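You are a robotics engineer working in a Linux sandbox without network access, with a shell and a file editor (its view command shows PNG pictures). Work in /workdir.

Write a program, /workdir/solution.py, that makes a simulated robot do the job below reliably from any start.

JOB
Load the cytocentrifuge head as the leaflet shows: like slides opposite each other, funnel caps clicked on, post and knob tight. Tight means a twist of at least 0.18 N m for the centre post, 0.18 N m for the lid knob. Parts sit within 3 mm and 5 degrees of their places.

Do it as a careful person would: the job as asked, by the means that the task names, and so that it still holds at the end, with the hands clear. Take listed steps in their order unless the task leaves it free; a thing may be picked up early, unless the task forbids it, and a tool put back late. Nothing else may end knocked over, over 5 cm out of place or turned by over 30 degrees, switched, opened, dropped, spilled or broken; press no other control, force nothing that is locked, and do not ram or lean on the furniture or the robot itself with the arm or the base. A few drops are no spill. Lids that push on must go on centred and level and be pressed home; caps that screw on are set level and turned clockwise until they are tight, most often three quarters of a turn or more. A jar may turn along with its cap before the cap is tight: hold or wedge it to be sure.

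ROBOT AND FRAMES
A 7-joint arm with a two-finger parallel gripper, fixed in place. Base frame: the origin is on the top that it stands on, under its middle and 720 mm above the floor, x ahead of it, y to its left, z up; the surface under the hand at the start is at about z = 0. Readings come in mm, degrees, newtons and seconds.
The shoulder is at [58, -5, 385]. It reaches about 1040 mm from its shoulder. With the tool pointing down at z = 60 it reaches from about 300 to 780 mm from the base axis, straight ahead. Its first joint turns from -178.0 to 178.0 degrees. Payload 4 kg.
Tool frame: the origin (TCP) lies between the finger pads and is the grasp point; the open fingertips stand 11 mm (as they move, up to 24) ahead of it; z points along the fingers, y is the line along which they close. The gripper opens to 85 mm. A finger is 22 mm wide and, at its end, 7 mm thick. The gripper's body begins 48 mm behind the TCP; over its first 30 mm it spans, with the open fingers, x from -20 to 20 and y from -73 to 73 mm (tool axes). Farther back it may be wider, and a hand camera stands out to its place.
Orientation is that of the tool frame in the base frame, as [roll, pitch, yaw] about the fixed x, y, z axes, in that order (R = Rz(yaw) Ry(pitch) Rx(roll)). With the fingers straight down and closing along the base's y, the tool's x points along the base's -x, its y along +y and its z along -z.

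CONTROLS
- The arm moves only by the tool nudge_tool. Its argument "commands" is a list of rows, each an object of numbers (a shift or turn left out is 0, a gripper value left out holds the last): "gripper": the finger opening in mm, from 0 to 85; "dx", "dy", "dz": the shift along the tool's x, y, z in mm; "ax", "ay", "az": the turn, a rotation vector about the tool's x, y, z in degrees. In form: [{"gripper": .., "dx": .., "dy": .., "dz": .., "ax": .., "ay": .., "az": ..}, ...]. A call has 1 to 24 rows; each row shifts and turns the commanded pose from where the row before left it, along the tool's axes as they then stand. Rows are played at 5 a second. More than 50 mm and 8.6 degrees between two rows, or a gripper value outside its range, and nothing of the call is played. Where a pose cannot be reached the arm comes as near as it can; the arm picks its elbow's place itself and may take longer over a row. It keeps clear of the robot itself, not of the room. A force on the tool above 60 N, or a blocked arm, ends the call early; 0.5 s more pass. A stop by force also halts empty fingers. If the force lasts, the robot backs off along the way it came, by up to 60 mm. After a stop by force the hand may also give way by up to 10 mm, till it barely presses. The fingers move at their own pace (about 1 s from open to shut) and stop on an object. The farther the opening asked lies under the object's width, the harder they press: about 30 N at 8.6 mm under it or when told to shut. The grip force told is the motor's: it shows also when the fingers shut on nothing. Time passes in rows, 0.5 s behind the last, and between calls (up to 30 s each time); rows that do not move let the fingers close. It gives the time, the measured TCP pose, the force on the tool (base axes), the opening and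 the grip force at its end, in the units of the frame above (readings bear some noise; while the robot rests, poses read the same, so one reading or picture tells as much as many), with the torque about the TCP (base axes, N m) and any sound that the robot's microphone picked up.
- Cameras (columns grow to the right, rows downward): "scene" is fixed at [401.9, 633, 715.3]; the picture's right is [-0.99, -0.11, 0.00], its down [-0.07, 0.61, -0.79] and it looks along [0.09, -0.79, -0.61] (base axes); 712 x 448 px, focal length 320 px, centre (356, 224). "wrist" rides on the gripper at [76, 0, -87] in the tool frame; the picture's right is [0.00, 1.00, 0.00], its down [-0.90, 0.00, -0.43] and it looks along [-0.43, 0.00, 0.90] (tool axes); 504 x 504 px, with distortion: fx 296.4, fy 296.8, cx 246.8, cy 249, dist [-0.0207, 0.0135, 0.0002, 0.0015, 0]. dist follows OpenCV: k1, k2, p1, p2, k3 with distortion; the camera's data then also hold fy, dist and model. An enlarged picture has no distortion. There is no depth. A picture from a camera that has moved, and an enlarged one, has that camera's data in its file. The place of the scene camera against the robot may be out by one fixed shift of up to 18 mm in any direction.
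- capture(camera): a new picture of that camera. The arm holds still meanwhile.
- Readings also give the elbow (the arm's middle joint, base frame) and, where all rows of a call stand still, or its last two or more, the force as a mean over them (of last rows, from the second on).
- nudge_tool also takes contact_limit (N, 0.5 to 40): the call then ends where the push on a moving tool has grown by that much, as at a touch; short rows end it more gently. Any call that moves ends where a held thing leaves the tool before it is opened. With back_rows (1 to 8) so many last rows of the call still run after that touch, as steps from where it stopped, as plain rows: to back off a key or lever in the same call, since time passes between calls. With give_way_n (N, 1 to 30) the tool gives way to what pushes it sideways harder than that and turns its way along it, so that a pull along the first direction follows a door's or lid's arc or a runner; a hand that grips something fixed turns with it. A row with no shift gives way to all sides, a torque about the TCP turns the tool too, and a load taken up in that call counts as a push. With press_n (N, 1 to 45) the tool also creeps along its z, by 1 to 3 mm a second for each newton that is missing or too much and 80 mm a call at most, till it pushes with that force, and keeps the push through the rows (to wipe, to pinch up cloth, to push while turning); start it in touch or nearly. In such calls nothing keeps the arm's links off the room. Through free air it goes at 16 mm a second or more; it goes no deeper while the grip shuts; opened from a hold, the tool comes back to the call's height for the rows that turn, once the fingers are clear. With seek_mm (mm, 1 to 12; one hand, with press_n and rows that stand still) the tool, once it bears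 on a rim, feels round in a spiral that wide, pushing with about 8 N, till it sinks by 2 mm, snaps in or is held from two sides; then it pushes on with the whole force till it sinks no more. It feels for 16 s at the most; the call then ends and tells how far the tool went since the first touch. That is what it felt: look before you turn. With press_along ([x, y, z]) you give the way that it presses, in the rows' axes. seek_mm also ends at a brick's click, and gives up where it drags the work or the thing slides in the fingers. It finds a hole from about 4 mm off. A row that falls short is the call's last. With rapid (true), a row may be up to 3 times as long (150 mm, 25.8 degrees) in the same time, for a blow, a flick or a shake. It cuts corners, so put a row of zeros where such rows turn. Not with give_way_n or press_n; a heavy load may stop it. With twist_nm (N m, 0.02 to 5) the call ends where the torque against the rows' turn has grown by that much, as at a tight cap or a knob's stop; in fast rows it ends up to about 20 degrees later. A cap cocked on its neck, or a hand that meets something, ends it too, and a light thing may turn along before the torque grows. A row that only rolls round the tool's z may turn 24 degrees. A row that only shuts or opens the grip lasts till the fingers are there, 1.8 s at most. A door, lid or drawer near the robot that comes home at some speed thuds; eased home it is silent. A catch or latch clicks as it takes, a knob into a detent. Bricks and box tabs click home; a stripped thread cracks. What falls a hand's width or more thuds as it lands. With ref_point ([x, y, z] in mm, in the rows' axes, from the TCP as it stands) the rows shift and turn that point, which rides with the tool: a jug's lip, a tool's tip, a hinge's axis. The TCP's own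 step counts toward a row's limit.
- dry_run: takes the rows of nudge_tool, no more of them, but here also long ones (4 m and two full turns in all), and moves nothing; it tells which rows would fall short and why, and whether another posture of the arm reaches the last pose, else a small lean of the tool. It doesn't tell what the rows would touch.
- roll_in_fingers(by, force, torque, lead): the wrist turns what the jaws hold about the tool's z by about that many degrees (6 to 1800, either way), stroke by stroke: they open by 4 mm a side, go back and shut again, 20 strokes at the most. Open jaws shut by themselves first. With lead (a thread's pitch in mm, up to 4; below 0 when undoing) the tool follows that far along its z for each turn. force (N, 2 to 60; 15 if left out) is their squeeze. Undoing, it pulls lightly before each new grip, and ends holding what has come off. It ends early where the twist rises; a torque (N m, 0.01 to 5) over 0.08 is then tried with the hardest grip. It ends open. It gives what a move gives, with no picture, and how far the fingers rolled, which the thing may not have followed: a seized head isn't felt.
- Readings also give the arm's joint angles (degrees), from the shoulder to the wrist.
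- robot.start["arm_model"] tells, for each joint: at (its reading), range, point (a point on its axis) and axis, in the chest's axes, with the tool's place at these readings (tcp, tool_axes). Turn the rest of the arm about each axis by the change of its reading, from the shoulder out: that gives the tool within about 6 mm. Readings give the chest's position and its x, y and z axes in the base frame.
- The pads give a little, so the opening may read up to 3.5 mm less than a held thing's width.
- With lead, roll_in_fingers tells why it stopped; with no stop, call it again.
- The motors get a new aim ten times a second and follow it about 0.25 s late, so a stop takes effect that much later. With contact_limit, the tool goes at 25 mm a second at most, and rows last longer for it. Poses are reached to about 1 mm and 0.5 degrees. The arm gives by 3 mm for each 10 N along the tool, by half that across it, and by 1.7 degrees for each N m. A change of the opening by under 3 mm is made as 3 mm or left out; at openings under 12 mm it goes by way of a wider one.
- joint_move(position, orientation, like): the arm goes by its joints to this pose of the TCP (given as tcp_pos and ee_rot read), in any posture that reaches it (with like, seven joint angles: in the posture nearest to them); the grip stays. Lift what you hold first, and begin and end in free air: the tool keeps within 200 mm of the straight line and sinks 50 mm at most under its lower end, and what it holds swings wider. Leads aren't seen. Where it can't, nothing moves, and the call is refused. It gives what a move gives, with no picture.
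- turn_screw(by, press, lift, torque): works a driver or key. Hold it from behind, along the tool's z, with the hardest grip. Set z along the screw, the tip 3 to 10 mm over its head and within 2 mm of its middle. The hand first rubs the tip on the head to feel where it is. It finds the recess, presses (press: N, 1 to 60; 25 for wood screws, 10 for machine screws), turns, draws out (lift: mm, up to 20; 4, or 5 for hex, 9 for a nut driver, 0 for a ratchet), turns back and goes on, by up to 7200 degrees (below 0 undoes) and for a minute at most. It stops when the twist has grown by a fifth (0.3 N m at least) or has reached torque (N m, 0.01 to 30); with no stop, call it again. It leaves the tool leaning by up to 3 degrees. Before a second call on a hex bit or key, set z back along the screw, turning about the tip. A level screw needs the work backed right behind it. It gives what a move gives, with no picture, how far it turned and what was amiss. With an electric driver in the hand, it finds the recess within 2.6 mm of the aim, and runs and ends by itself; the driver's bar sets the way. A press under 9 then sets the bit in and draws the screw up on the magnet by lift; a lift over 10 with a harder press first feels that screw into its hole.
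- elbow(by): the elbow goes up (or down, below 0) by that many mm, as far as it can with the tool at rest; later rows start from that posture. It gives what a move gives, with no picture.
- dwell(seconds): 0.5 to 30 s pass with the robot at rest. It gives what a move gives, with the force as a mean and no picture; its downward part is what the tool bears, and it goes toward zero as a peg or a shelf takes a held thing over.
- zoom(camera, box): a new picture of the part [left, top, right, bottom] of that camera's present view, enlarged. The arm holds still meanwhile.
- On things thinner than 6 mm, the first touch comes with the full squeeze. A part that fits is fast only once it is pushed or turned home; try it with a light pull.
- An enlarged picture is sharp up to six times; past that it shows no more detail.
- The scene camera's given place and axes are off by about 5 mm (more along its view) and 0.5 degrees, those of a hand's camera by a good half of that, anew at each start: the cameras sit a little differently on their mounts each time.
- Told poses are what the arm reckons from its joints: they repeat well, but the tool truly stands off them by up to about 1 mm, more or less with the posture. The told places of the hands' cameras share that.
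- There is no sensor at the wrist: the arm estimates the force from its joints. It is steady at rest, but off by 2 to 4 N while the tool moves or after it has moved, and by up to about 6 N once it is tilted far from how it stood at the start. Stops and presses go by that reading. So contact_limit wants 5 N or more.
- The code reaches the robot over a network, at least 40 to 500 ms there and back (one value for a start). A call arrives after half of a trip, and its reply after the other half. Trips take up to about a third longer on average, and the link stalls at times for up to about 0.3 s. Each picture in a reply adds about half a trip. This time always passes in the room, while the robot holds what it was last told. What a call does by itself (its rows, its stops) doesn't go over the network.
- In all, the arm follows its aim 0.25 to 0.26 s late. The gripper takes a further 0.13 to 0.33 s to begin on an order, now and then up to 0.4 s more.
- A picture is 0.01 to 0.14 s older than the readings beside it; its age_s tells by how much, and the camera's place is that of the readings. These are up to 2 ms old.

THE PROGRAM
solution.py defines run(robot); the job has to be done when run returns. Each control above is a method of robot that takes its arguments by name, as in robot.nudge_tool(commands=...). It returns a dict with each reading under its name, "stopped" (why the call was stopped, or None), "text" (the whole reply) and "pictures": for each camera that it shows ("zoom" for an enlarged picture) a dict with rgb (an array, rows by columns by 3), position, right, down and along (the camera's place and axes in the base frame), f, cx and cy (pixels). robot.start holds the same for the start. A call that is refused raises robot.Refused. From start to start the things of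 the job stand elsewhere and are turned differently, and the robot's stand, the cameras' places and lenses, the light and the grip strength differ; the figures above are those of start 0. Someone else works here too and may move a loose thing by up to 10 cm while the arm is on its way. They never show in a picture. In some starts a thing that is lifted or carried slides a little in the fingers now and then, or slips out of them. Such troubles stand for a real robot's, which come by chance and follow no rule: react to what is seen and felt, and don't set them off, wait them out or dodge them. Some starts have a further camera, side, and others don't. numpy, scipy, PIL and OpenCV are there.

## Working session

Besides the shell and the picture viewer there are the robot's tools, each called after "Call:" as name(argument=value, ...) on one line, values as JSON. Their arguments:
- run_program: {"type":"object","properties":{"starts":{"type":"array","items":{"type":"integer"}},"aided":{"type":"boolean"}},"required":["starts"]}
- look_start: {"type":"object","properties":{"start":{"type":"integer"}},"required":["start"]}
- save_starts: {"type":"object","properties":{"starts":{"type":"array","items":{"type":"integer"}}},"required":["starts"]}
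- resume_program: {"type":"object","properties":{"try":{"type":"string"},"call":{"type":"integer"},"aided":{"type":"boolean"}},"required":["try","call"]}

Start 0 reads:
clock: 0.0
tcp_pos: [523.9, -291.5, 316.1]
ee_rot: [-180.0, 0.1, -180.0]
ft_force: [0.0, 0.0, 0.0]
ft_torque: [0.0, 0.0, 0.0]
opening: 85.1
grasp_force: 0.1
joint angles: [-17.6, 37.6, 27.2, 72.8, -17.0, 73.5, -135.2]
elbow: [305.0, -84.2, 715.9]
chest position: [-0.1, 0.0, 384.6]
chest axes: [[1.0, 0.0, 0.0], [0.0, 1.0, 0.0], [0.0, 0.0, 1.0]]
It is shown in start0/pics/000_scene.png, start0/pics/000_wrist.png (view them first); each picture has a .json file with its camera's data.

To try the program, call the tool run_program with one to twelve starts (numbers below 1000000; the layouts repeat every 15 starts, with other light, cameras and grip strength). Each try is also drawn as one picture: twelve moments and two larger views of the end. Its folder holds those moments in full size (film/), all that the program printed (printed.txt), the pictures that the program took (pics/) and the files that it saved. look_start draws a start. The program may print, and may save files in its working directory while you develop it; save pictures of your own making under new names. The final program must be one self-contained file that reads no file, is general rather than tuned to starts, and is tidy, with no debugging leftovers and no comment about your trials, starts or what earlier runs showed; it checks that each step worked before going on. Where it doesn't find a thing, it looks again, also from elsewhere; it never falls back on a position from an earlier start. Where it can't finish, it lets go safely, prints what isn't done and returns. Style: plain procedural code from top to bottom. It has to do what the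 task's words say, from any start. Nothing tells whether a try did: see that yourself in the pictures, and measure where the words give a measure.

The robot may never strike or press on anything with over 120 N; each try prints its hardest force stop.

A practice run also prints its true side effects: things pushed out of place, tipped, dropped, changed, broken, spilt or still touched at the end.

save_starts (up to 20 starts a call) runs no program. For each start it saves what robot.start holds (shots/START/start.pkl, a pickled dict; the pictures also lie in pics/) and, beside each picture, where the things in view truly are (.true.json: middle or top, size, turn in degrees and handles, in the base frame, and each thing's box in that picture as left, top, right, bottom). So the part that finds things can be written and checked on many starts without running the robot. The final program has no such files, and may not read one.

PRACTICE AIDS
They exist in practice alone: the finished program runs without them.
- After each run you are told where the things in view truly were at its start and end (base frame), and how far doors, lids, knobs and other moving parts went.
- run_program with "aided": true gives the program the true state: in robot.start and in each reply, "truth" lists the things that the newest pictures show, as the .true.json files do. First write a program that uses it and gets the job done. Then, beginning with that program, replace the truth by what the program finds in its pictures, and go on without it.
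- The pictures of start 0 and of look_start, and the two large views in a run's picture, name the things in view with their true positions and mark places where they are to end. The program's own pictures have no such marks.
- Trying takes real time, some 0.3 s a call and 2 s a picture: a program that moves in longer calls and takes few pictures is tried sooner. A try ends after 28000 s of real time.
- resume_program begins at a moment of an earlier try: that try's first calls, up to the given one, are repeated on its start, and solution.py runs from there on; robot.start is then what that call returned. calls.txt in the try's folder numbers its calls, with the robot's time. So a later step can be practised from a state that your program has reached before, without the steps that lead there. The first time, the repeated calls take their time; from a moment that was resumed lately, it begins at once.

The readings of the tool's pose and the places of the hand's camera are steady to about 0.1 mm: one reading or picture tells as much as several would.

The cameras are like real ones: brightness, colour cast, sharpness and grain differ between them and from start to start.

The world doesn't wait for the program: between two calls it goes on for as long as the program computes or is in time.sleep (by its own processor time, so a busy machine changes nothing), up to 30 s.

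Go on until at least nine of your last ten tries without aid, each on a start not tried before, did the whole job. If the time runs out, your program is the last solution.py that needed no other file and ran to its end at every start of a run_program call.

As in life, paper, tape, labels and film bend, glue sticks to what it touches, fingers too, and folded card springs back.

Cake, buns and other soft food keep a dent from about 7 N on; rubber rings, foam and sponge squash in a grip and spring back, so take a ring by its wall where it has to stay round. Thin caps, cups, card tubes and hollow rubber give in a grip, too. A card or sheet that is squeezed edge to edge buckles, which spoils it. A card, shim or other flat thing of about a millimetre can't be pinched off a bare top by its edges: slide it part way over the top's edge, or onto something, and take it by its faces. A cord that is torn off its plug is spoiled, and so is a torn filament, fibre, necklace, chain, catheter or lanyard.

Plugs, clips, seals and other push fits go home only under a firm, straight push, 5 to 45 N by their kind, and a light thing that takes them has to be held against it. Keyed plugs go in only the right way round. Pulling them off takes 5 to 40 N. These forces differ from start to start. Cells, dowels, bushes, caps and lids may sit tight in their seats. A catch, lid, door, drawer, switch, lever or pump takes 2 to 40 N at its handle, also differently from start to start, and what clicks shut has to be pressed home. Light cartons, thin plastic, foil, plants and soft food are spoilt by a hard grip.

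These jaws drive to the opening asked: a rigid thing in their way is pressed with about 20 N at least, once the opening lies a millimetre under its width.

```bash
cd /workdir; ls -laR . | head -50; cat start0/pics/*.json; nproc; free -g; python3 -c "import cv2, scipy, numpy; print(cv2.__version__, scipy.__version__, numpy.__version__)"
```

```text
.:
total 16
drwxr-xr-x  4 agent agent 4096 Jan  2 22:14 .
drwxr-xr-x 22 root  root  4096 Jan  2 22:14 ..
drwxr-xr-x  2 agent agent 4096 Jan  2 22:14 pics
drwxr-xr-x  3 agent agent 4096 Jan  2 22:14 start0

./pics:
total 8
drwxr-xr-x 2 agent agent 4096 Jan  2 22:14 .
drwxr-xr-x 4 agent agent 4096 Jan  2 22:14 ..

./start0:
total 12
drwxr-xr-x 3 agent agent 4096 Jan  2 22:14 .
drwxr-xr-x 4 agent agent 4096 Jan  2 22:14 ..
drwxr-xr-x 2 agent agent 4096 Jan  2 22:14 pics

./start0/pics:
total 756
drwxr-xr-x 2 agent agent   4096 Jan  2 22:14 .
drwxr-xr-x 3 agent agent   4096 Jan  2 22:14 ..
-rw-r--r-- 1 agent agent    196 Jan  1  1970 000_scene.json
-rw-r--r-- 1 agent agent 373372 Jan  1  1970 000_scene.png
-rw-r--r-- 1 agent agent    272 Jan  1  1970 000_wrist.json
-rw-r--r-- 1 agent agent 377094 Jan  1  1970 000_wrist.png
{"position": [401.9, 633.0, 715.3], "right": [-0.9942, -0.1072, 0.0], "down": [-0.0653, 0.6052, -0.7934], "along": [0.0851, -0.7888, -0.6087], "f": 320.4, "cx": 356.0, "cy": 224.0, "age_s": 0.058}{"position": [447.6, -291.1, 401.3], "right": [-0.0004, 1.0, 0.0013], "down": [0.9027, -0.0003, 0.4302], "along": [0.4303, 0.0012, -0.9027], "f": 296.4, "cx": 246.8, "cy": 249.0, "fy": 296.8, "dist": [-0.0207, 0.0135, 0.0002, 0.0015, 0], "model": "radial", "age_s": 0.026}2
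               total        used        free      shared  buff/cache   available
Mem:               3           0           3           0           0           3
Swap:              0           0           0
4.12.0 1.16.1 2.3.5
```

View /workdir/start0/pics/000_scene.png

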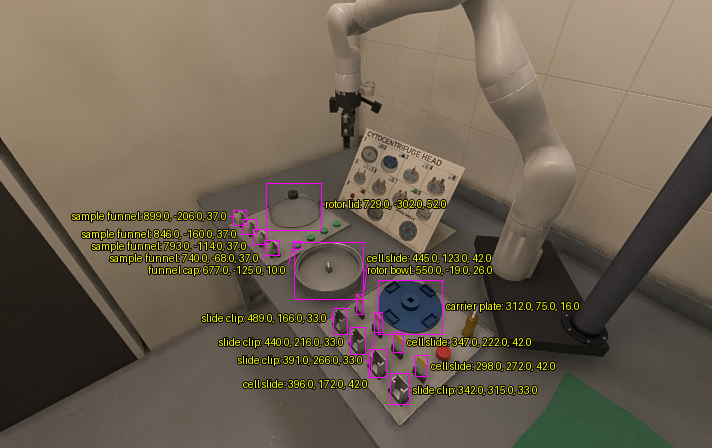

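View /workdir/start0/pics/000_wrist.png

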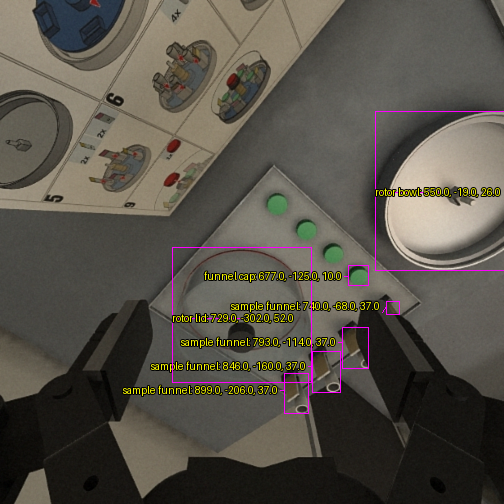

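Call:
save_starts(starts=[0,1,2,3,4,5,6,7,8,9,10,11,12,13,14])

```text
shots/0: start.pkl, pics/000_scene.true.json, pics/000_wrist.true.json
shots/1: start.pkl, pics/000_scene.true.json, pics/000_wrist.true.json
shots/2: start.pkl, pics/000_scene.true.json, pics/000_wrist.true.json
shots/3: start.pkl, pics/000_scene.true.json, pics/000_wrist.true.json
shots/4: start.pkl, pics/000_scene.true.json, pics/000_wrist.true.json
shots/5: start.pkl, pics/000_scene.true.json, pics/000_wrist.true.json
shots/6: start.pkl, pics/000_scene.true.json, pics/000_wrist.true.json
shots/7: start.pkl, pics/000_scene.true.json, pics/000_wrist.true.json
shots/8: start.pkl, pics/000_scene.true.json, pics/000_wrist.true.json
shots/9: start.pkl, pics/000_scene.true.json, pics/000_wrist.true.json
shots/10: start.pkl, pics/000_scene.true.json, pics/000_wrist.true.json
shots/11: start.pkl, pics/000_scene.true.json, pics/000_wrist.true.json
shots/12: start.pkl, pics/000_scene.true.json, pics/000_wrist.true.json
shots/13: start.pkl, pics/000_scene.true.json, pics/000_wrist.true.json
shots/14: start.pkl, pics/000_scene.true.json, pics/000_wrist.true.json
```

```bash
cd /workdir; ls -R shots/0 shots/1; ls shots/*/pics | grep side; cat shots/0/pics/000_scene.true.json; echo; cat shots/0/pics/000_wrist.true.json; python3 -c "
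import pickle
d=pickle.load(open('shots/0/start.pkl','rb'))
for k,v in d.items():
    if k=='pictures':
        for c,p in v.items(): print(c,{a:(b if a!='rgb' else b.shape) for a,b in p.items()})
    else: print(k,v)
"
```

```text
shots/0:
pics
start.pkl

shots/0/pics:
000_scene.json
000_scene.png
000_scene.true.json
000_wrist.json
000_wrist.png
000_wrist.true.json

shots/1:
pics
start.pkl

shots/1/pics:
000_scene.json
000_scene.png
000_scene.true.json
000_wrist.json
000_wrist.png
000_wrist.true.json
{"time_s": 0.0, "things": [{"name": "rotor bowl", "centre": [550.0, -19.0, 26.0], "size": [201.0, 201.0, 52.0], "yaw": 136.0, "tilt": 0, "foot_top_z": [0.0, 52.0], "box": [294, 242, 363, 299]}, {"name": "carrier plate", "centre": [312.0, 75.0, 16.0], "size": [172.0, 172.0, 24.0], "yaw": 135.0, "tilt": 0, "foot_top_z": [4.0, 28.0], "box": [378, 280, 442, 334]}, {"name": "slide clip", "centre": [489.0, 166.0, 33.0], "size": [34.0, 16.0, 58.0], "yaw": 135.0, "tilt": 0, "foot_top_z": [4.0, 62.0], "box": [333, 308, 347, 334]}, {"name": "cell slide", "centre": [445.0, 123.0, 42.0], "size": [26.0, 1.0, 76.0], "yaw": 135.0, "tilt": 1, "foot_top_z": [4.0, 80.0], "box": [356, 294, 363, 314]}, {"name": "sample funnel", "centre": [899.0, -206.0, 37.0], "size": [26.0, 32.0, 66.0], "yaw": 139.0, "tilt": 0, "foot_top_z": [4.0, 70.0], "box": [233, 210, 246, 225]}, {"name": "slide clip", "centre": [440.0, 216.0, 33.0], "size": [34.0, 16.0, 58.0], "yaw": 135.0, "tilt": 0, "foot_top_z": [4.0, 62.0], "box": [350, 327, 365, 354]}, {"name": "cell slide", "centre": [347.0, 222.0, 42.0], "size": [26.0, 1.0, 76.0], "yaw": 135.0, "tilt": 1, "foot_top_z": [4.0, 80.0], "box": [393, 332, 403, 352]}, {"name": "sample funnel", "centre": [846.0, -160.0, 37.0], "size": [26.0, 32.0, 66.0], "yaw": 139.0, "tilt":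 0, "foot_top_z": [4.0, 70.0], "box": [243, 219, 256, 234]}, {"name": "slide clip", "centre": [391.0, 266.0, 33.0], "size": [34.0, 16.0, 58.0], "yaw": 135.0, "tilt": 0, "foot_top_z": [4.0, 62.0], "box": [369, 349, 386, 377]}, {"name": "cell slide", "centre": [396.0, 172.0, 42.0], "size": [26.0, 1.0, 76.0], "yaw": 135.0, "tilt": 1, "foot_top_z": [4.0, 80.0], "box": [374, 312, 382, 332]}, {"name": "sample funnel", "centre": [793.0, -114.0, 37.0], "size": [26.0, 32.0, 66.0], "yaw": 139.0, "tilt": 0, "foot_top_z": [4.0, 70.0], "box": [253, 229, 267, 244]}, {"name": "slide clip", "centre": [342.0, 315.0, 33.0], "size": [34.0, 16.0, 58.0], "yaw": 135.0, "tilt": 0, "foot_top_z": [4.0, 62.0], "box": [390, 373, 409, 404]}, {"name": "cell slide", "centre": [298.0, 272.0, 42.0], "size": [26.0, 1.0, 76.0], "yaw": 135.0, "tilt": 1, "foot_top_z": [4.0, 80.0], "box": [415, 355, 427, 376]}, {"name": "sample funnel", "centre": [740.0, -68.0, 37.0], "size": [26.0, 32.0, 66.0], "yaw": 139.0, "tilt": 0, "foot_top_z": [4.0, 70.0], "box": [265, 240, 279, 255]}, {"name": "rotor lid", "centre": [729.0, -302.0, 52.0], "size": [191.0, 191.0, 95.0], "yaw": 139.0, "tilt": 0, "foot_top_z": [4.0, 99.0], "box": [266, 183, 321, 230]}, {"name": "funnel cap", "centre": [677.0, -125.0, 10.0], "size": [28.0, 28.0, 12.0], "yaw": 139.0, "tilt": 0, "foot_top_z": [4.0, 16.0], "box": [292, 241, 301, 249]}]}
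{"time_s": 0.0, "things": [{"name": "rotor bowl", "centre": [550.0, -19.0, 26.0], "size": [201.0, 201.0, 52.0], "yaw": 136.0, "tilt": 0, "foot_top_z": [0.0, 52.0], "box": [375, 111, 506, 270]}, {"name": "carrier plate", "centre": [312.0, 75.0, 16.0], "size": [172.0, 172.0, 24.0], "yaw": 135.0, "tilt": 0, "foot_top_z": [4.0, 28.0]}, {"name": "slide clip", "centre": [489.0, 166.0, 33.0], "size": [34.0, 16.0, 58.0], "yaw": 135.0, "tilt": 0, "foot_top_z": [4.0, 62.0]}, {"name": "cell slide", "centre": [445.0, 123.0, 42.0], "size": [26.0, 1.0, 76.0], "yaw": 135.0, "tilt": 1, "foot_top_z": [4.0, 80.0]}, {"name": "sample funnel", "centre": [899.0, -206.0, 37.0], "size": [26.0, 32.0, 66.0], "yaw": 139.0, "tilt": 0, "foot_top_z": [4.0, 70.0], "box": [284, 373, 308, 413]}, {"name": "slide clip", "centre": [440.0, 216.0, 33.0], "size": [34.0, 16.0, 58.0], "yaw": 135.0, "tilt": 0, "foot_top_z": [4.0, 62.0]}, {"name": "cell slide", "centre": [347.0, 222.0, 42.0], "size": [26.0, 1.0, 76.0], "yaw": 135.0, "tilt": 1, "foot_top_z": [4.0, 80.0]}, {"name": "sample funnel", "centre": [846.0, -160.0, 37.0], "size": [26.0, 32.0, 66.0], "yaw": 139.0, "tilt": 0, "foot_top_z": [4.0, 70.0], "box": [312, 351, 340, 392]}, {"name": "slide clip", "centre": [391.0, 266.0, 33.0], "size": [34.0, 16.0, 58.0], "yaw": 135.0, "tilt": 0, "foot_top_z": [4.0, 62.0]}, {"name": "cell slide", "centre": [396.0, 172.0, 42.0], "size": [26.0, 1.0, 76.0], "yaw": 135.0, "tilt": 1, "foot_top_z": [4.0, 80.0]}, {"name": "sample funnel", "centre": [793.0, -114.0, 37.0], "size": [26.0, 32.0, 66.0], "yaw": 139.0, "tilt": 0, "foot_top_z": [4.0, 70.0], "box": [342, 327, 368, 368]}, {"name": "slide clip", "centre": [342.0, 315.0, 33.0], "size": [34.0, 16.0, 58.0], "yaw": 135.0, "tilt": 0, "foot_top_z": [4.0, 62.0]}, {"name": "cell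 slide", "centre": [298.0, 272.0, 42.0], "size": [26.0, 1.0, 76.0], "yaw": 135.0, "tilt": 1, "foot_top_z": [4.0, 80.0]}, {"name": "sample funnel", "centre": [740.0, -68.0, 37.0], "size": [26.0, 32.0, 66.0], "yaw": 139.0, "tilt": 0, "foot_top_z": [4.0, 70.0], "box": [386, 301, 399, 314]}, {"name": "rotor lid", "centre": [729.0, -302.0, 52.0], "size": [191.0, 191.0, 95.0], "yaw": 139.0, "tilt": 0, "foot_top_z": [4.0, 99.0], "box": [172, 247, 311, 382]}, {"name": "funnel cap", "centre": [677.0, -125.0, 10.0], "size": [28.0, 28.0, 12.0], "yaw": 139.0, "tilt": 0, "foot_top_z": [4.0, 16.0], "box": [348, 265, 368, 285]}]}stopped None
text clock: 0.0
tcp_pos: [523.9, -291.5, 316.1]
ee_rot: [-180.0, 0.1, -180.0]
ft_force: [0.0, 0.0, 0.0]
ft_torque: [0.0, 0.0, 0.0]
opening: 85.1
grasp_force: 0.1
joint angles: [-17.6, 37.6, 27.2, 72.8, -17.0, 73.5, -135.2]
elbow: [305.0, -84.2, 715.9]
chest position: [-0.1, 0.0, 384.6]
chest axes: [[1.0, 0.0, 0.0], [0.0, 1.0, 0.0], [0.0, 0.0, 1.0]]
clock 0.0
tcp_pos [523.9, -291.5, 316.1]
ee_rot [-180.0, 0.1, -180.0]
ft_force [0.0, 0.0, 0.0]
ft_torque [0.0, 0.0, 0.0]
opening 85.1
grasp_force 0.1
joint angles [-17.6, 37.6, 27.2, 72.8, -17.0, 73.5, -135.2]
elbow [305.0, -84.2, 715.9]
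chest position [-0.1, 0.0, 384.6]
chest axes [[1.0, 0.0, 0.0], [0.0, 1.0, 0.0], [0.0, 0.0, 1.0]]
scene {'position': array([401.9, 633. , 715.3]), 'right': array([-0.9942, -0.1072,  0.    ]), 'down': array([-0.0653,  0.6052, -0.7934]), 'along': array([ 0.0851, -0.7888, -0.6087]), 'f': 320.4, 'cx': 356.0, 'cy': 224.0, 'age_s': 0.058, 'rgb': (448, 712, 3)}
wrist {'position': array([ 447.6, -291.1,  401.3]), 'right': array([-4.0e-04,  1.0e+00,  1.3e-03]), 'down': array([ 9.027e-01, -3.000e-04,  4.302e-01]), 'along': array([ 0.4303,  0.0012, -0.9027]), 'f': 296.4, 'cx': 246.8, 'cy': 249.0, 'fy': 296.8, 'dist': array([-0.0207,  0.0135,  0.0002,  0.0015,  0.    ]), 'model': 'radial', 'age_s': 0.026, 'rgb': (504, 504, 3)}
arm_model {'at': [-17.64, 37.61, 27.2, 72.76, -16.97, 73.51, -135.24], 'range': [[-175.0, 175.0], [-126.0, 126.0], [-175.0, 175.0], [2.0, 145.0], [-175.0, 175.0], [-117.0, 117.0], [-175.0, 175.0]], 'point': [[60.0, 0.0, -128.3], [58.4, -5.1, 0.0], [178.8, -50.1, 166.7], [305.0, -84.3, 331.6], [451.0, -220.3, 270.7], [523.3, -291.6, 240.7], [523.5, -291.4, 73.2]], 'axis': [[0.0, 0.0, 1.0], [0.3031, 0.953, 0.0], [-0.5815, 0.185, -0.7922], [0.6147, 0.7378, -0.279], [-0.6813, 0.6748, 0.2835], [0.7039, 0.7103, 0.001], [-0.0009, -0.0005, 1.0]], 'slides': [False, False, False, False, False, False, False], 'tcp': [523.7, -291.4, -68.8], 'tool_axes': [[-1.0, -0.0003, -0.0009], [-0.0003, 1.0, 0.0005], [0.0009, 0.0005, -1.0]]}
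```

```bash
cd /workdir; mkdir -p v; ls shots/*/pics | sort | uniq -c; python3 -c "
import pickle,json,cv2,numpy as np
ims=[]
for s in range(15):
    d=pickle.load(open(f'shots/{s}/start.pkl','rb'))
    t=json.load(open(f'shots/{s}/pics/000_scene.true.json'))
    print(s,d['tcp_pos'],d['ee_rot'],list(d['pictures']),d['pictures']['scene']['position'],d['pictures']['scene']['f'],d['pictures']['scene']['rgb'].shape,d['pictures']['wrist']['f'],d['pictures']['wrist']['rgb'].shape, d['chest position'])
    for th in t['things']: print('    ',th['name'],th['centre'],th['size'],th['yaw'])
    ims.append(d['pictures']['scene']['rgb'])
for k in range(4):
    g=ims[k*4:k*4+4]
    while len(g)<4: g.append(np.zeros_like(ims[0]))
    cv2.imwrite(f'v/sc{k}.png',np.vstack([np.hstack(g[:2]),np.hstack(g[2:])])[:,:,::-1])
" | head -120
```

```text
     14 
     15 000_scene.json
     15 000_scene.png
     15 000_scene.true.json
     15 000_wrist.json
     15 000_wrist.png
     15 000_wrist.true.json
      1 shots/0/pics:
      1 shots/1/pics:
      1 shots/10/pics:
      1 shots/11/pics:
      1 shots/12/pics:
      1 shots/13/pics:
      1 shots/14/pics:
      1 shots/2/pics:
      1 shots/3/pics:
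      1 shots/4/pics:
      1 shots/5/pics:
      1 shots/6/pics:
      1 shots/7/pics:
      1 shots/8/pics:
      1 shots/9/pics:
0 [523.9, -291.5, 316.1] [-180.0, 0.1, -180.0] ['scene', 'wrist'] [401.9 633.  715.3] 320.4 (448, 712, 3) 296.4 (504, 504, 3) [-0.1, 0.0, 384.6]
     rotor bowl [550.0, -19.0, 26.0] [201.0, 201.0, 52.0] 136.0
     carrier plate [312.0, 75.0, 16.0] [172.0, 172.0, 24.0] 135.0
     slide clip [489.0, 166.0, 33.0] [34.0, 16.0, 58.0] 135.0
     cell slide [445.0, 123.0, 42.0] [26.0, 1.0, 76.0] 135.0
     sample funnel [899.0, -206.0, 37.0] [26.0, 32.0, 66.0] 139.0
     slide clip [440.0, 216.0, 33.0] [34.0, 16.0, 58.0] 135.0
     cell slide [347.0, 222.0, 42.0] [26.0, 1.0, 76.0] 135.0
     sample funnel [846.0, -160.0, 37.0] [26.0, 32.0, 66.0] 139.0
     slide clip [391.0, 266.0, 33.0] [34.0, 16.0, 58.0] 135.0
     cell slide [396.0, 172.0, 42.0] [26.0, 1.0, 76.0] 135.0
     sample funnel [793.0, -114.0, 37.0] [26.0, 32.0, 66.0] 139.0
     slide clip [342.0, 315.0, 33.0] [34.0, 16.0, 58.0] 135.0
     cell slide [298.0, 272.0, 42.0] [26.0, 1.0, 76.0] 135.0
     sample funnel [740.0, -68.0, 37.0] [26.0, 32.0, 66.0] 139.0
     rotor lid [729.0, -302.0, 52.0] [191.0, 191.0, 95.0] 139.0
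     funnel cap [677.0, -125.0, 10.0] [28.0, 28.0, 12.0] 139.0
1 [394.0, 343.2, 324.7] [-180.0, 0.0, -180.0] ['scene', 'wrist'] [ 403.4 -486.9  711.6] 291.5 (448, 712, 3) 296.4 (504, 504, 3) [0.2, 0.0, 384.8]
     rotor bowl [556.0, -9.0, 26.0] [201.0, 201.0, 52.0] 140.0
     carrier plate [357.0, 124.0, 16.0] [172.0, 172.0, 24.0] 136.0
     slide clip [532.0, 218.0, 33.0] [34.0, 16.0, 58.0] 136.0
     cell slide [489.0, 174.0, 42.0] [26.0, 1.0, 76.0] 136.0
     sample funnel [934.0, -197.0, 37.0] [26.0, 32.0, 66.0] 132.0
     slide clip [482.0, 267.0, 33.0] [34.0, 16.0, 58.0] 136.0
     cell slide [389.0, 271.0, 42.0] [26.0, 1.0, 76.0] 136.0
     sample funnel [887.0, -145.0, 37.0] [26.0, 32.0, 66.0] 132.0
     slide clip [432.0, 316.0, 33.0] [34.0, 16.0, 58.0] 136.0
     cell slide [439.0, 223.0, 42.0] [26.0, 1.0, 76.0] 136.0
     sample funnel [840.0, -94.0, 37.0] [26.0, 32.0, 66.0] 132.0
     slide clip [382.0, 365.0, 33.0] [34.0, 16.0, 58.0] 136.0
     cell slide [339.0, 320.0, 42.0] [26.0, 1.0, 76.0] 136.0
     sample funnel [793.0, -42.0, 37.0] [26.0, 32.0, 66.0] 132.0
     rotor lid [754.0, -273.0, 52.0] [191.0, 191.0, 95.0] 132.0
     funnel cap [724.0, -91.0, 10.0] [28.0, 28.0, 12.0] 132.0
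2 [436.8, 322.6, 290.7] [180.0, 0.0, 180.0] ['scene', 'wrist'] [ 399.  -487.1  711.1] 299.2 (448, 712, 3) 296.4 (504, 504, 3) [0.0, -0.0, 384.8]
     rotor bowl [523.0, -42.0, 26.0] [201.0, 201.0, 52.0] 135.0
     carrier plate [312.0, 87.0, 16.0] [172.0, 172.0, 24.0] 131.0
     slide clip [495.0, 166.0, 33.0] [34.0, 16.0, 58.0] 131.0
     cell slide [448.0, 125.0, 42.0] [26.0, 1.0, 76.0] 131.0
     sample funnel [901.0, -230.0, 37.0] [26.0, 32.0, 66.0] 132.0
     slide clip [449.0, 219.0, 33.0] [34.0, 16.0, 58.0] 131.0
     cell slide [356.0, 231.0, 42.0] [26.0, 1.0, 76.0] 131.0
     sample funnel [854.0, -178.0, 37.0] [26.0, 32.0, 66.0] 132.0
     slide clip [403.0, 272.0, 33.0] [34.0, 16.0, 58.0] 131.0
     cell slide [402.0, 178.0, 42.0] [26.0, 1.0, 76.0] 131.0
     sample funnel [808.0, -126.0, 37.0] [26.0, 32.0, 66.0] 132.0
     slide clip [357.0, 325.0, 33.0] [34.0, 16.0, 58.0] 131.0
     cell slide [311.0, 284.0, 42.0] [26.0, 1.0, 76.0] 131.0
     sample funnel [761.0, -74.0, 37.0] [26.0, 32.0, 66.0] 132.0
     rotor lid [721.0, -305.0, 52.0] [191.0, 191.0, 95.0] 132.0
     funnel cap [691.0, -123.0, 10.0] [28.0, 28.0, 12.0] 132.0
3 [542.4, -42.2, 275.1] [-179.9, 0.1, 179.9] ['scene', 'wrist'] [397.2 487.2 711.3] 304.2 (448, 712, 3) 296.4 (504, 504, 3) [-0.1, -0.1, 384.8]
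     rotor bowl [581.0, 14.0, 26.0] [201.0, 201.0, 52.0] 136.0
     carrier plate [353.0, 131.0, 16.0] [172.0, 172.0, 24.0] 131.0
     slide clip [535.0, 212.0, 33.0] [34.0, 16.0, 58.0] 131.0
     cell slide [488.0, 171.0, 42.0] [26.0, 1.0, 76.0] 131.0
     sample funnel [937.0, -159.0, 37.0] [26.0, 32.0, 66.0] 137.0
     slide clip [489.0, 264.0, 33.0] [34.0, 16.0, 58.0] 131.0
     cell slide [396.0, 276.0, 42.0] [26.0, 1.0, 76.0] 131.0
     sample funnel [886.0, -112.0, 37.0] [26.0, 32.0, 66.0] 137.0
     slide clip [442.0, 317.0, 33.0] [34.0, 16.0, 58.0] 131.0
     cell slide [442.0, 223.0, 42.0] [26.0, 1.0, 76.0] 131.0
     sample funnel [834.0, -65.0, 37.0] [26.0, 32.0, 66.0] 137.0
     slide clip [396.0, 369.0, 33.0] [34.0, 16.0, 58.0] 131.0
     cell slide [349.0, 328.0, 42.0] [26.0, 1.0, 76.0] 131.0
     sample funnel [783.0, -17.0, 37.0] [26.0, 32.0, 66.0] 137.0
     rotor lid [765.0, -251.0, 52.0] [191.0, 191.0, 95.0] 137.0
     funnel cap [718.0, -73.0, 10.0] [28.0, 28.0, 12.0] 137.0
4 [536.1, -90.1, 251.2] [-180.0, 0.0, 180.0] ['scene', 'wrist'] [396.8 485.9 552.4] 286.8 (448, 712, 3) 296.4 (504, 504, 3) [-0.2, 0.1, 384.8]
     rotor bowl [450.0, -27.0, 26.0] [201.0, 201.0, 52.0] 40.0
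     carrier plate [580.0, 177.0, 16.0] [172.0, 172.0, 24.0] 45.0
     slide clip [672.0, 0.0, 33.0] [34.0, 16.0, 58.0] 45.0
     cell slide [628.0, 44.0, 42.0] [26.0, 1.0, 76.0] 45.0
     sample funnel [288.0, -411.0, 37.0] [26.0, 32.0, 66.0] 44.0
     slide clip [721.0, 49.0, 33.0] [34.0, 16.0, 58.0] 45.0
     cell slide [727.0, 143.0, 42.0] [26.0, 1.0, 76.0] 45.0
     sample funnel [338.0, -362.0, 37.0] [26.0, 32.0, 66.0] 44.0
     slide clip [771.0, 99.0, 33.0] [34.0, 16.0, 58.0] 45.0
     cell slide [677.0, 93.0, 42.0] [26.0, 1.0, 76.0] 45.0
     sample funnel [388.0, -313.0, 37.0] [26.0, 32.0, 66.0] 44.0
     slide clip [820.0, 148.0, 33.0] [34.0, 16.0, 58.0] 45.0
     cell slide [776.0, 192.0, 42.0] [26.0, 1.0, 76.0] 45.0
     sample funnel [438.0, -264.0, 37.0] [26.0, 32.0, 66.0] 44.0
     rotor lid [205.0, -234.0, 52.0] [191.0, 191.0, 95.0] 44.0
     funnel cap [386.0, -197.0, 10.0] [28.0, 28.0, 12.0] 44.0
5 [514.3, -226.8, 267.5] [-180.0, 0.0, 180.0] ['scene', 'wrist'] [400.7 485.1 552.8] 306.1 (448, 712, 3) 296.4 (504, 504, 3) [0.1, -0.0, 384.7]
     rotor bowl [523.0, -42.0, 26.0] [201.0, 201.0, 52.0] 135.0
     carrier plate [326.0, 87.0, 16.0] [172.0, 172.0, 24.0] 133.0
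     slide clip [505.0, 174.0, 33.0] [34.0, 16.0, 58.0] 133.0
     cell slide [460.0, 131.0, 42.0] [26.0, 1.0, 76.0] 133.0
     sample funnel [894.0, -199.0, 37.0] [26.0, 32.0, 66.0] 139.0
     slide clip [457.0, 225.0, 33.0] [34.0, 16.0, 58.0] 133.0
     cell slide [363.0, 233.0, 42.0] [26.0, 1.0, 76.0] 133.0
     sample funnel [841.0, -153.0, 37.0] [26.0, 32.0, 66.0] 139.0
     slide clip [408.0, 275.0, 33.0] [34.0, 16.0, 58.0] 133.0
     cell slide [412.0, 182.0, 42.0] [26.0, 1.0, 76.0] 133.0
     sample funnel [788.0, -108.0, 37.0] [26.0, 32.0, 66.0] 139.0
     slide clip [360.0, 326.0, 33.0] [34.0, 16.0, 58.0] 133.0
     cell slide [315.0, 283.0, 42.0] [26.0, 1.0, 76.0] 133.0
     sample funnel [735.0, -62.0, 37.0] [26.0, 32.0, 66.0] 139.0
     rotor lid [724.0, -296.0, 52.0] [191.0, 191.0, 95.0] 139.0
     funnel cap [672.0, -119.0, 10.0] [28.0, 28.0, 12.0] 139.0
6 [512.7, -179.4, 298.1] [-180.0, 0.0, 179.9] ['scene', 'wrist'] [ 225.6 -490.7  709.7] 341.2 (448, 712, 3) 296.4 (504, 504, 3) [0.0, -0.1, 384.8]
     rotor bowl [501.0, -57.0, 26.0] [201.0, 201.0, 52.0] 135.0
     carrier plate [282.0, 56.0, 16.0] [172.0, 172.0, 24.0] 133.0
     slide clip [462.0, 142.0, 33.0] [34.0, 16.0, 58.0] 133.0
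     cell slide [416.0, 100.0, 42.0] [26.0, 1.0, 76.0] 133.0
     sample funnel [879.0, -301.0, 37.0] [26.0, 32.0, 66.0] 128.0
     slide clip [414.0, 193.0, 33.0] [34.0, 16.0, 58.0] 133.0
     cell slide [321.0, 202.0, 42.0] [26.0, 1.0, 76.0] 133.0
     sample funnel [836.0, -247.0, 37.0] [26.0, 32.0, 66.0] 128.0
     slide clip [366.0, 244.0, 33.0] [34.0, 16.0, 58.0] 133.0
     cell slide [369.0, 151.0, 42.0] [26.0, 1.0, 76.0] 133.0
     sample funnel [792.0, -192.0, 37.0] [26.0, 32.0, 66.0] 128.0
     slide clip [319.0, 295.0, 33.0] [34.0, 16.0, 58.0] 133.0
     cell slide [273.0, 253.0, 42.0] [26.0, 1.0, 76.0] 133.0
     sample funnel [749.0, -137.0, 37.0] [26.0, 32.0, 66.0] 128.0
     rotor lid [694.0, -365.0, 52.0] [191.0, 191.0, 95.0] 128.0
     funnel cap [676.0, -182.0, 10.0] [28.0, 28.0, 12.0] 128.0
7 [520.8, -156.3, 281.0] [180.0, 0.0, -180.0] ['scene', 'wrist'] [224.  485.5 713. ] 339.8 (448, 712, 3) 296.4 (504, 504, 3) [-0.2, -0.0, 385.0]Exception ignored on flushing sys.stdout:
BrokenPipeError: [Errno 32] Broken pipe
```

```bash
cd /workdir; python3 -c "
import pickle,json,cv2,numpy as np
ims=[]
for s in range(15):
    d=pickle.load(open(f'shots/{s}/start.pkl','rb'))
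    t=json.load(open(f'shots/{s}/pics/000_scene.true.json'))
    print(s,d['tcp_pos'],d['pictures']['scene']['position'],d['pictures']['scene']['f'],len(t['things']))
    print('    ',[(th['name'][-5:],th['centre'][:2],th['yaw']) for th in t['things'] if th['name'] in ('rotor bowl','carrier plate','rotor lid')], set(th['name'] for th in t['things'])-set(['rotor bowl','carrier plate','rotor lid','slide clip','cell slide','sample funnel','funnel cap']))
    ims.append(d['pictures']['scene']['rgb'])
for k in range(4):
    g=ims[k*4:k*4+4]
    while len(g)<4: g.append(np.zeros_like(ims[0]))
    cv2.imwrite(f'v/sc{k}.png',np.vstack([np.hstack(g[:2]),np.hstack(g[2:])])[:,:,::-1])
" 
```

```text
0 [523.9, -291.5, 316.1] [401.9 633.  715.3] 320.4 16
     [(' bowl', [550.0, -19.0], 136.0), ('plate', [312.0, 75.0], 135.0), ('r lid', [729.0, -302.0], 139.0)] set()
1 [394.0, 343.2, 324.7] [ 403.4 -486.9  711.6] 291.5 16
     [(' bowl', [556.0, -9.0], 140.0), ('plate', [357.0, 124.0], 136.0), ('r lid', [754.0, -273.0], 132.0)] set()
2 [436.8, 322.6, 290.7] [ 399.  -487.1  711.1] 299.2 16
     [(' bowl', [523.0, -42.0], 135.0), ('plate', [312.0, 87.0], 131.0), ('r lid', [721.0, -305.0], 132.0)] set()
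3 [542.4, -42.2, 275.1] [397.2 487.2 711.3] 304.2 16
     [(' bowl', [581.0, 14.0], 136.0), ('plate', [353.0, 131.0], 131.0), ('r lid', [765.0, -251.0], 137.0)] set()
4 [536.1, -90.1, 251.2] [396.8 485.9 552.4] 286.8 16
     [(' bowl', [450.0, -27.0], 40.0), ('plate', [580.0, 177.0], 45.0), ('r lid', [205.0, -234.0], 44.0)] set()
5 [514.3, -226.8, 267.5] [400.7 485.1 552.8] 306.1 16
     [(' bowl', [523.0, -42.0], 135.0), ('plate', [326.0, 87.0], 133.0), ('r lid', [724.0, -296.0], 139.0)] set()
6 [512.7, -179.4, 298.1] [ 225.6 -490.7  709.7] 341.2 16
     [(' bowl', [501.0, -57.0], 135.0), ('plate', [282.0, 56.0], 133.0), ('r lid', [694.0, -365.0], 128.0)] set()
7 [520.8, -156.3, 281.0] [224.  485.5 713. ] 339.8 16
     [(' bowl', [559.0, -78.0], 135.0), ('plate', [357.0, 61.0], 131.0), ('r lid', [757.0, -344.0], 138.0)] set()
8 [516.1, 149.0, 264.5] [ 408.6 -487.2  553.3] 344.6 16
     [(' bowl', [547.0, -17.0], 138.0), ('plate', [323.0, 93.0], 136.0), ('r lid', [731.0, -304.0], 136.0)] set()
9 [509.1, -210.8, 265.0] [217.  484.4 713.7] 285.0 16
     [(' bowl', [500.0, -72.0], 138.0), ('plate', [298.0, 54.0], 137.0), ('r lid', [693.0, -347.0], 137.0)] set()
10 [513.3, 90.6, 351.7] [409.2 637.9 713.1] 353.6 16
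     [(' bowl', [518.0, -55.0], 133.0), ('plate', [318.0, 100.0], 132.0), ('r lid', [739.0, -317.0], 136.0)] set()
11 [506.1, -197.4, 352.0] [219.4 485.8 712.2] 306.3 16
     [(' bowl', [559.0, -7.0], 135.0), ('plate', [361.0, 118.0], 138.0), ('r lid', [794.0, -289.0], 142.0)] set()
12 [531.7, 147.3, 265.0] [ 403.  -486.4  551.9] 303.2 16
     [(' bowl', [523.0, -42.0], 135.0), ('plate', [303.0, 92.0], 129.0), ('r lid', [715.0, -314.0], 129.0)] set()
13 [524.7, -140.5, 323.2] [ 402.3 -486.2  552. ] 287.2 16
     [(' bowl', [528.0, -30.0], 138.0), ('plate', [303.0, 83.0], 134.0), ('r lid', [722.0, -316.0], 131.0)] set()
14 [477.0, 18.1, 324.6] [227.8 632.7 558. ] 270.1 16
     [(' bowl', [523.0, -51.0], 132.0), ('plate', [316.0, 92.0], 133.0), ('r lid', [727.0, -310.0], 134.0)] set()
```

View /workdir/v/sc0.png

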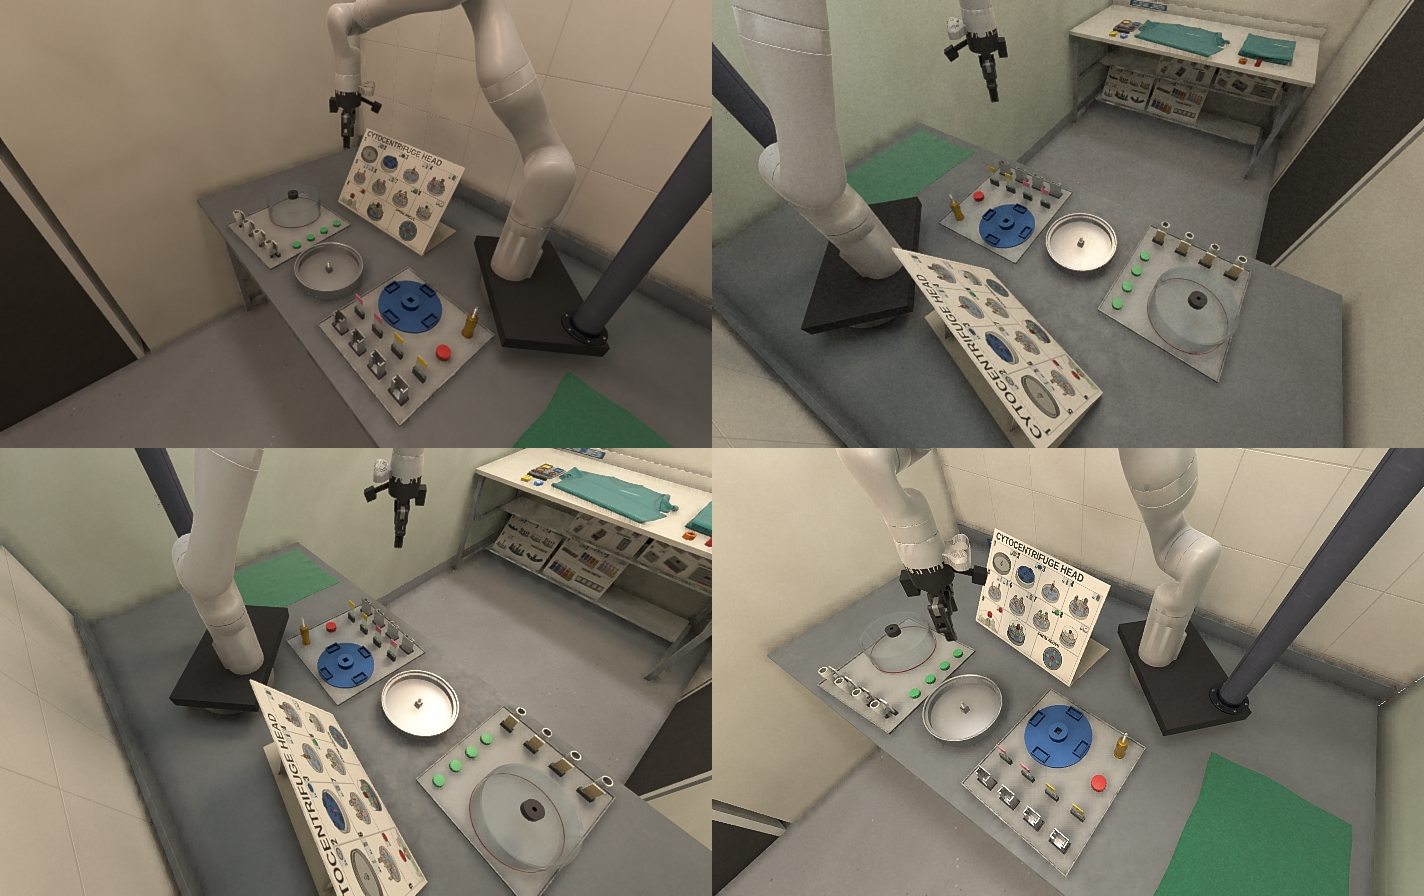

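View /workdir/v/sc1.png

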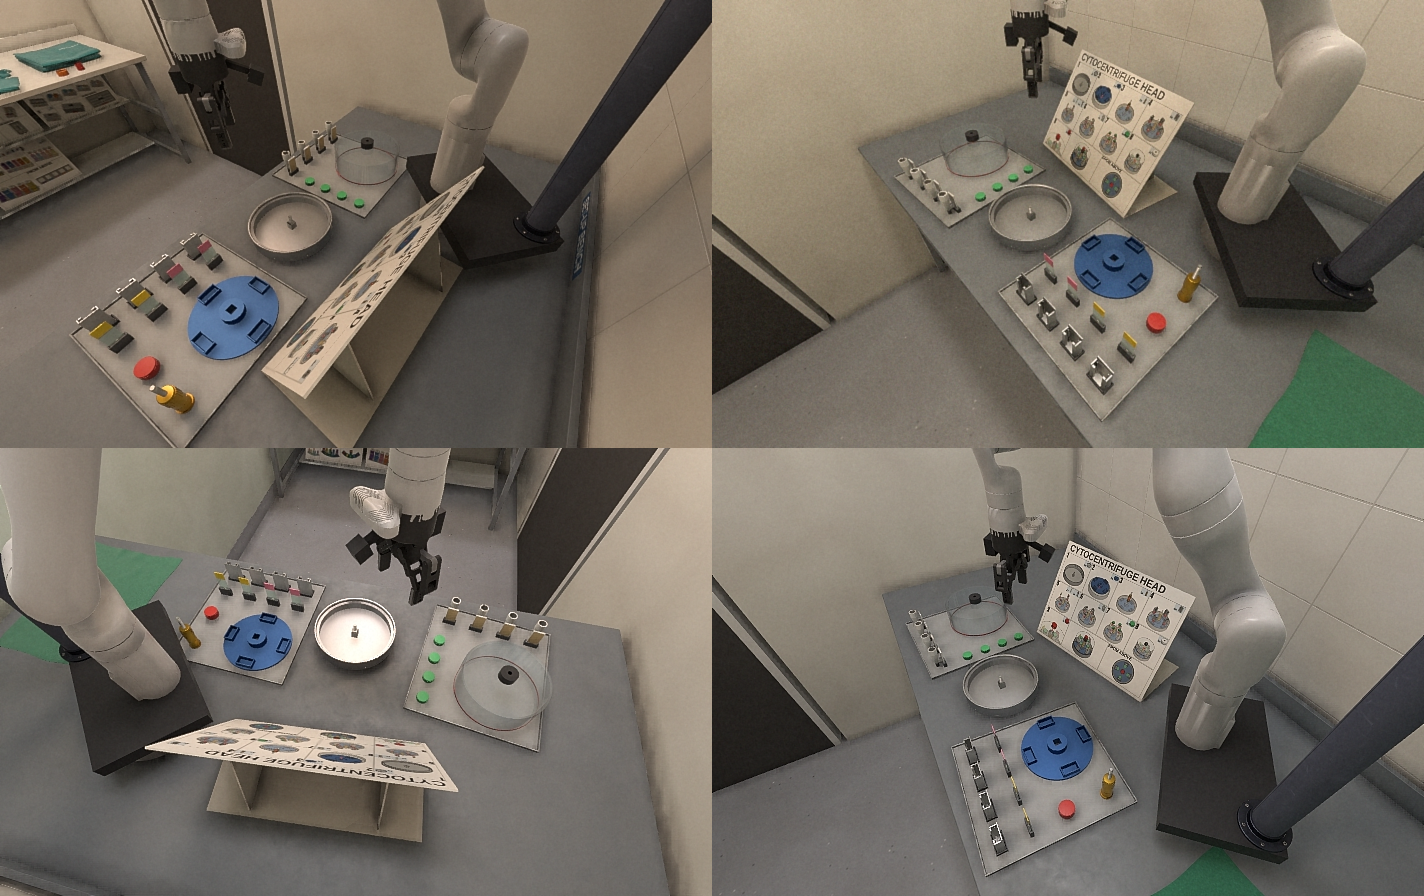

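View /workdir/v/sc2.png

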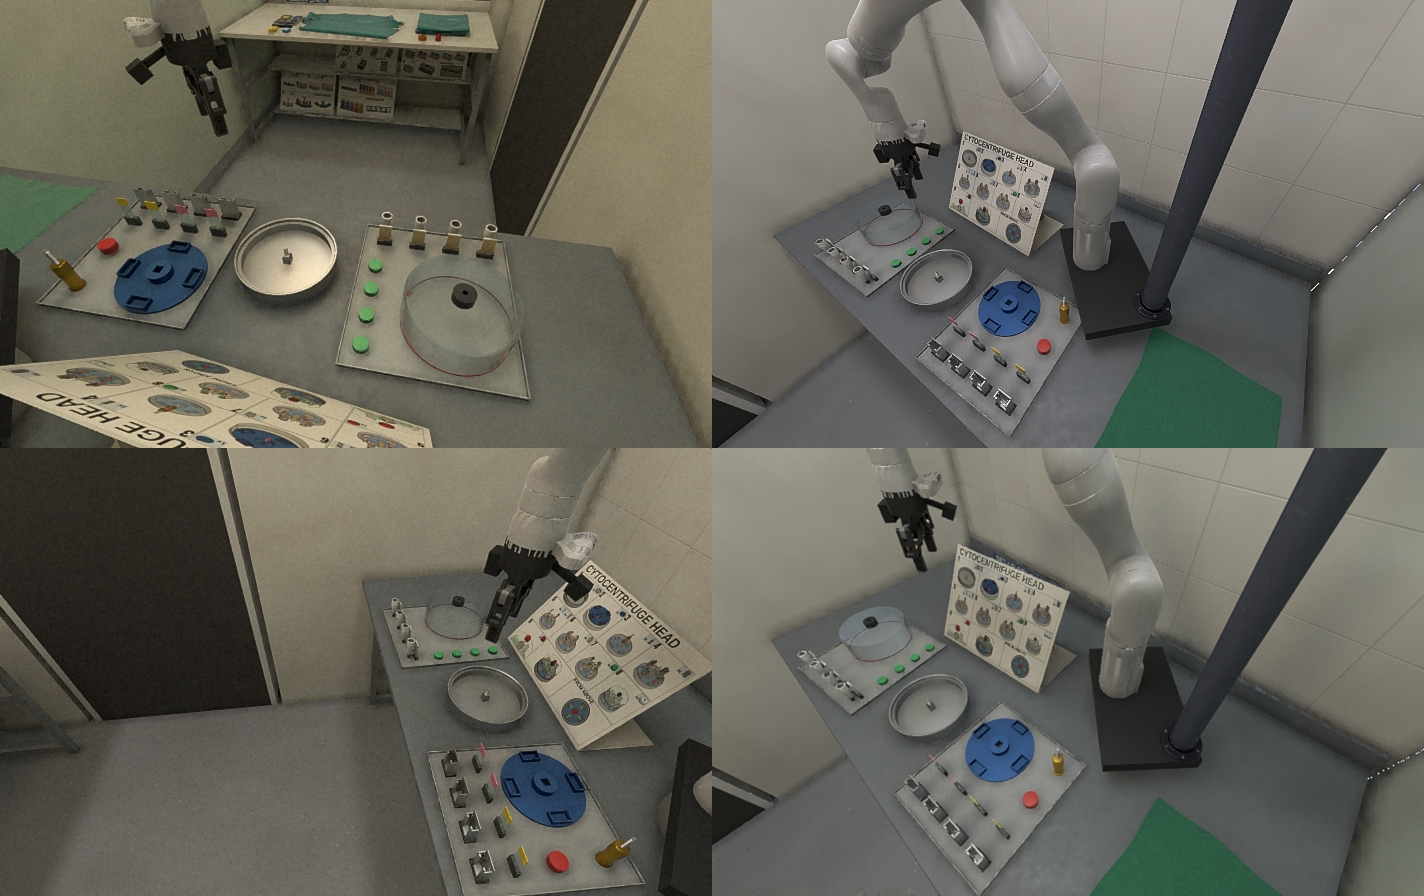

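View /workdir/v/sc3.png

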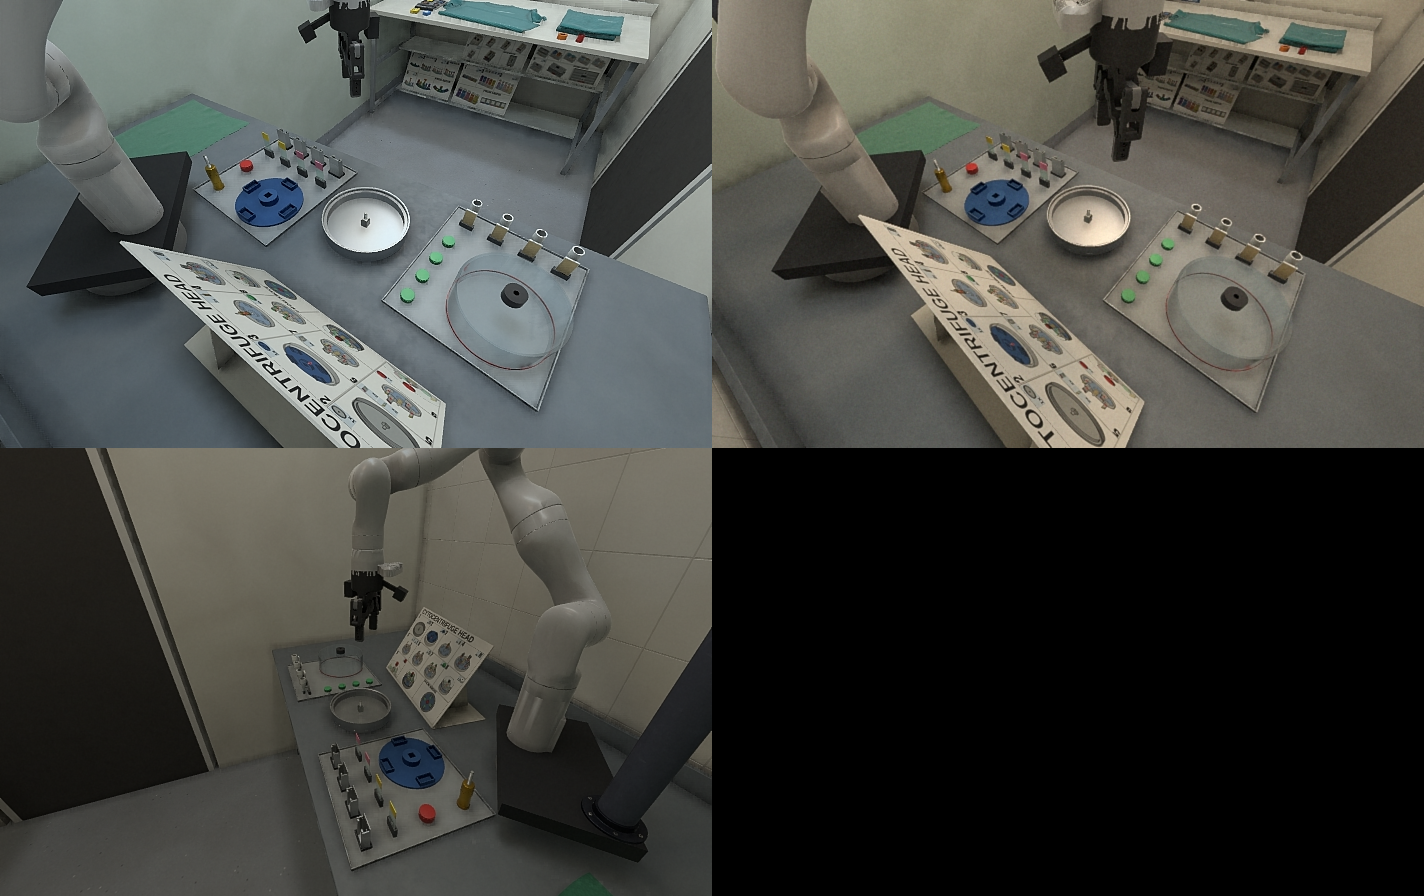

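```bash
cd /workdir; cat > solution.py <<'E'
import numpy as np, cv2
def run(robot):
    print(robot.start.keys())
    for b in ([240,70,400,240],[255,85,335,165],[315,95,395,175],[255,140,335,220],[300,160,380,240]):
        r=robot.zoom(camera='scene',box=b)
        p=r['pictures']['zoom']
        print({k:(v if k!='rgb' else v.shape) for k,v in p.items()})
    print(r['text'])
    print(r.get('truth'))
E
```

```text
(no output)
```

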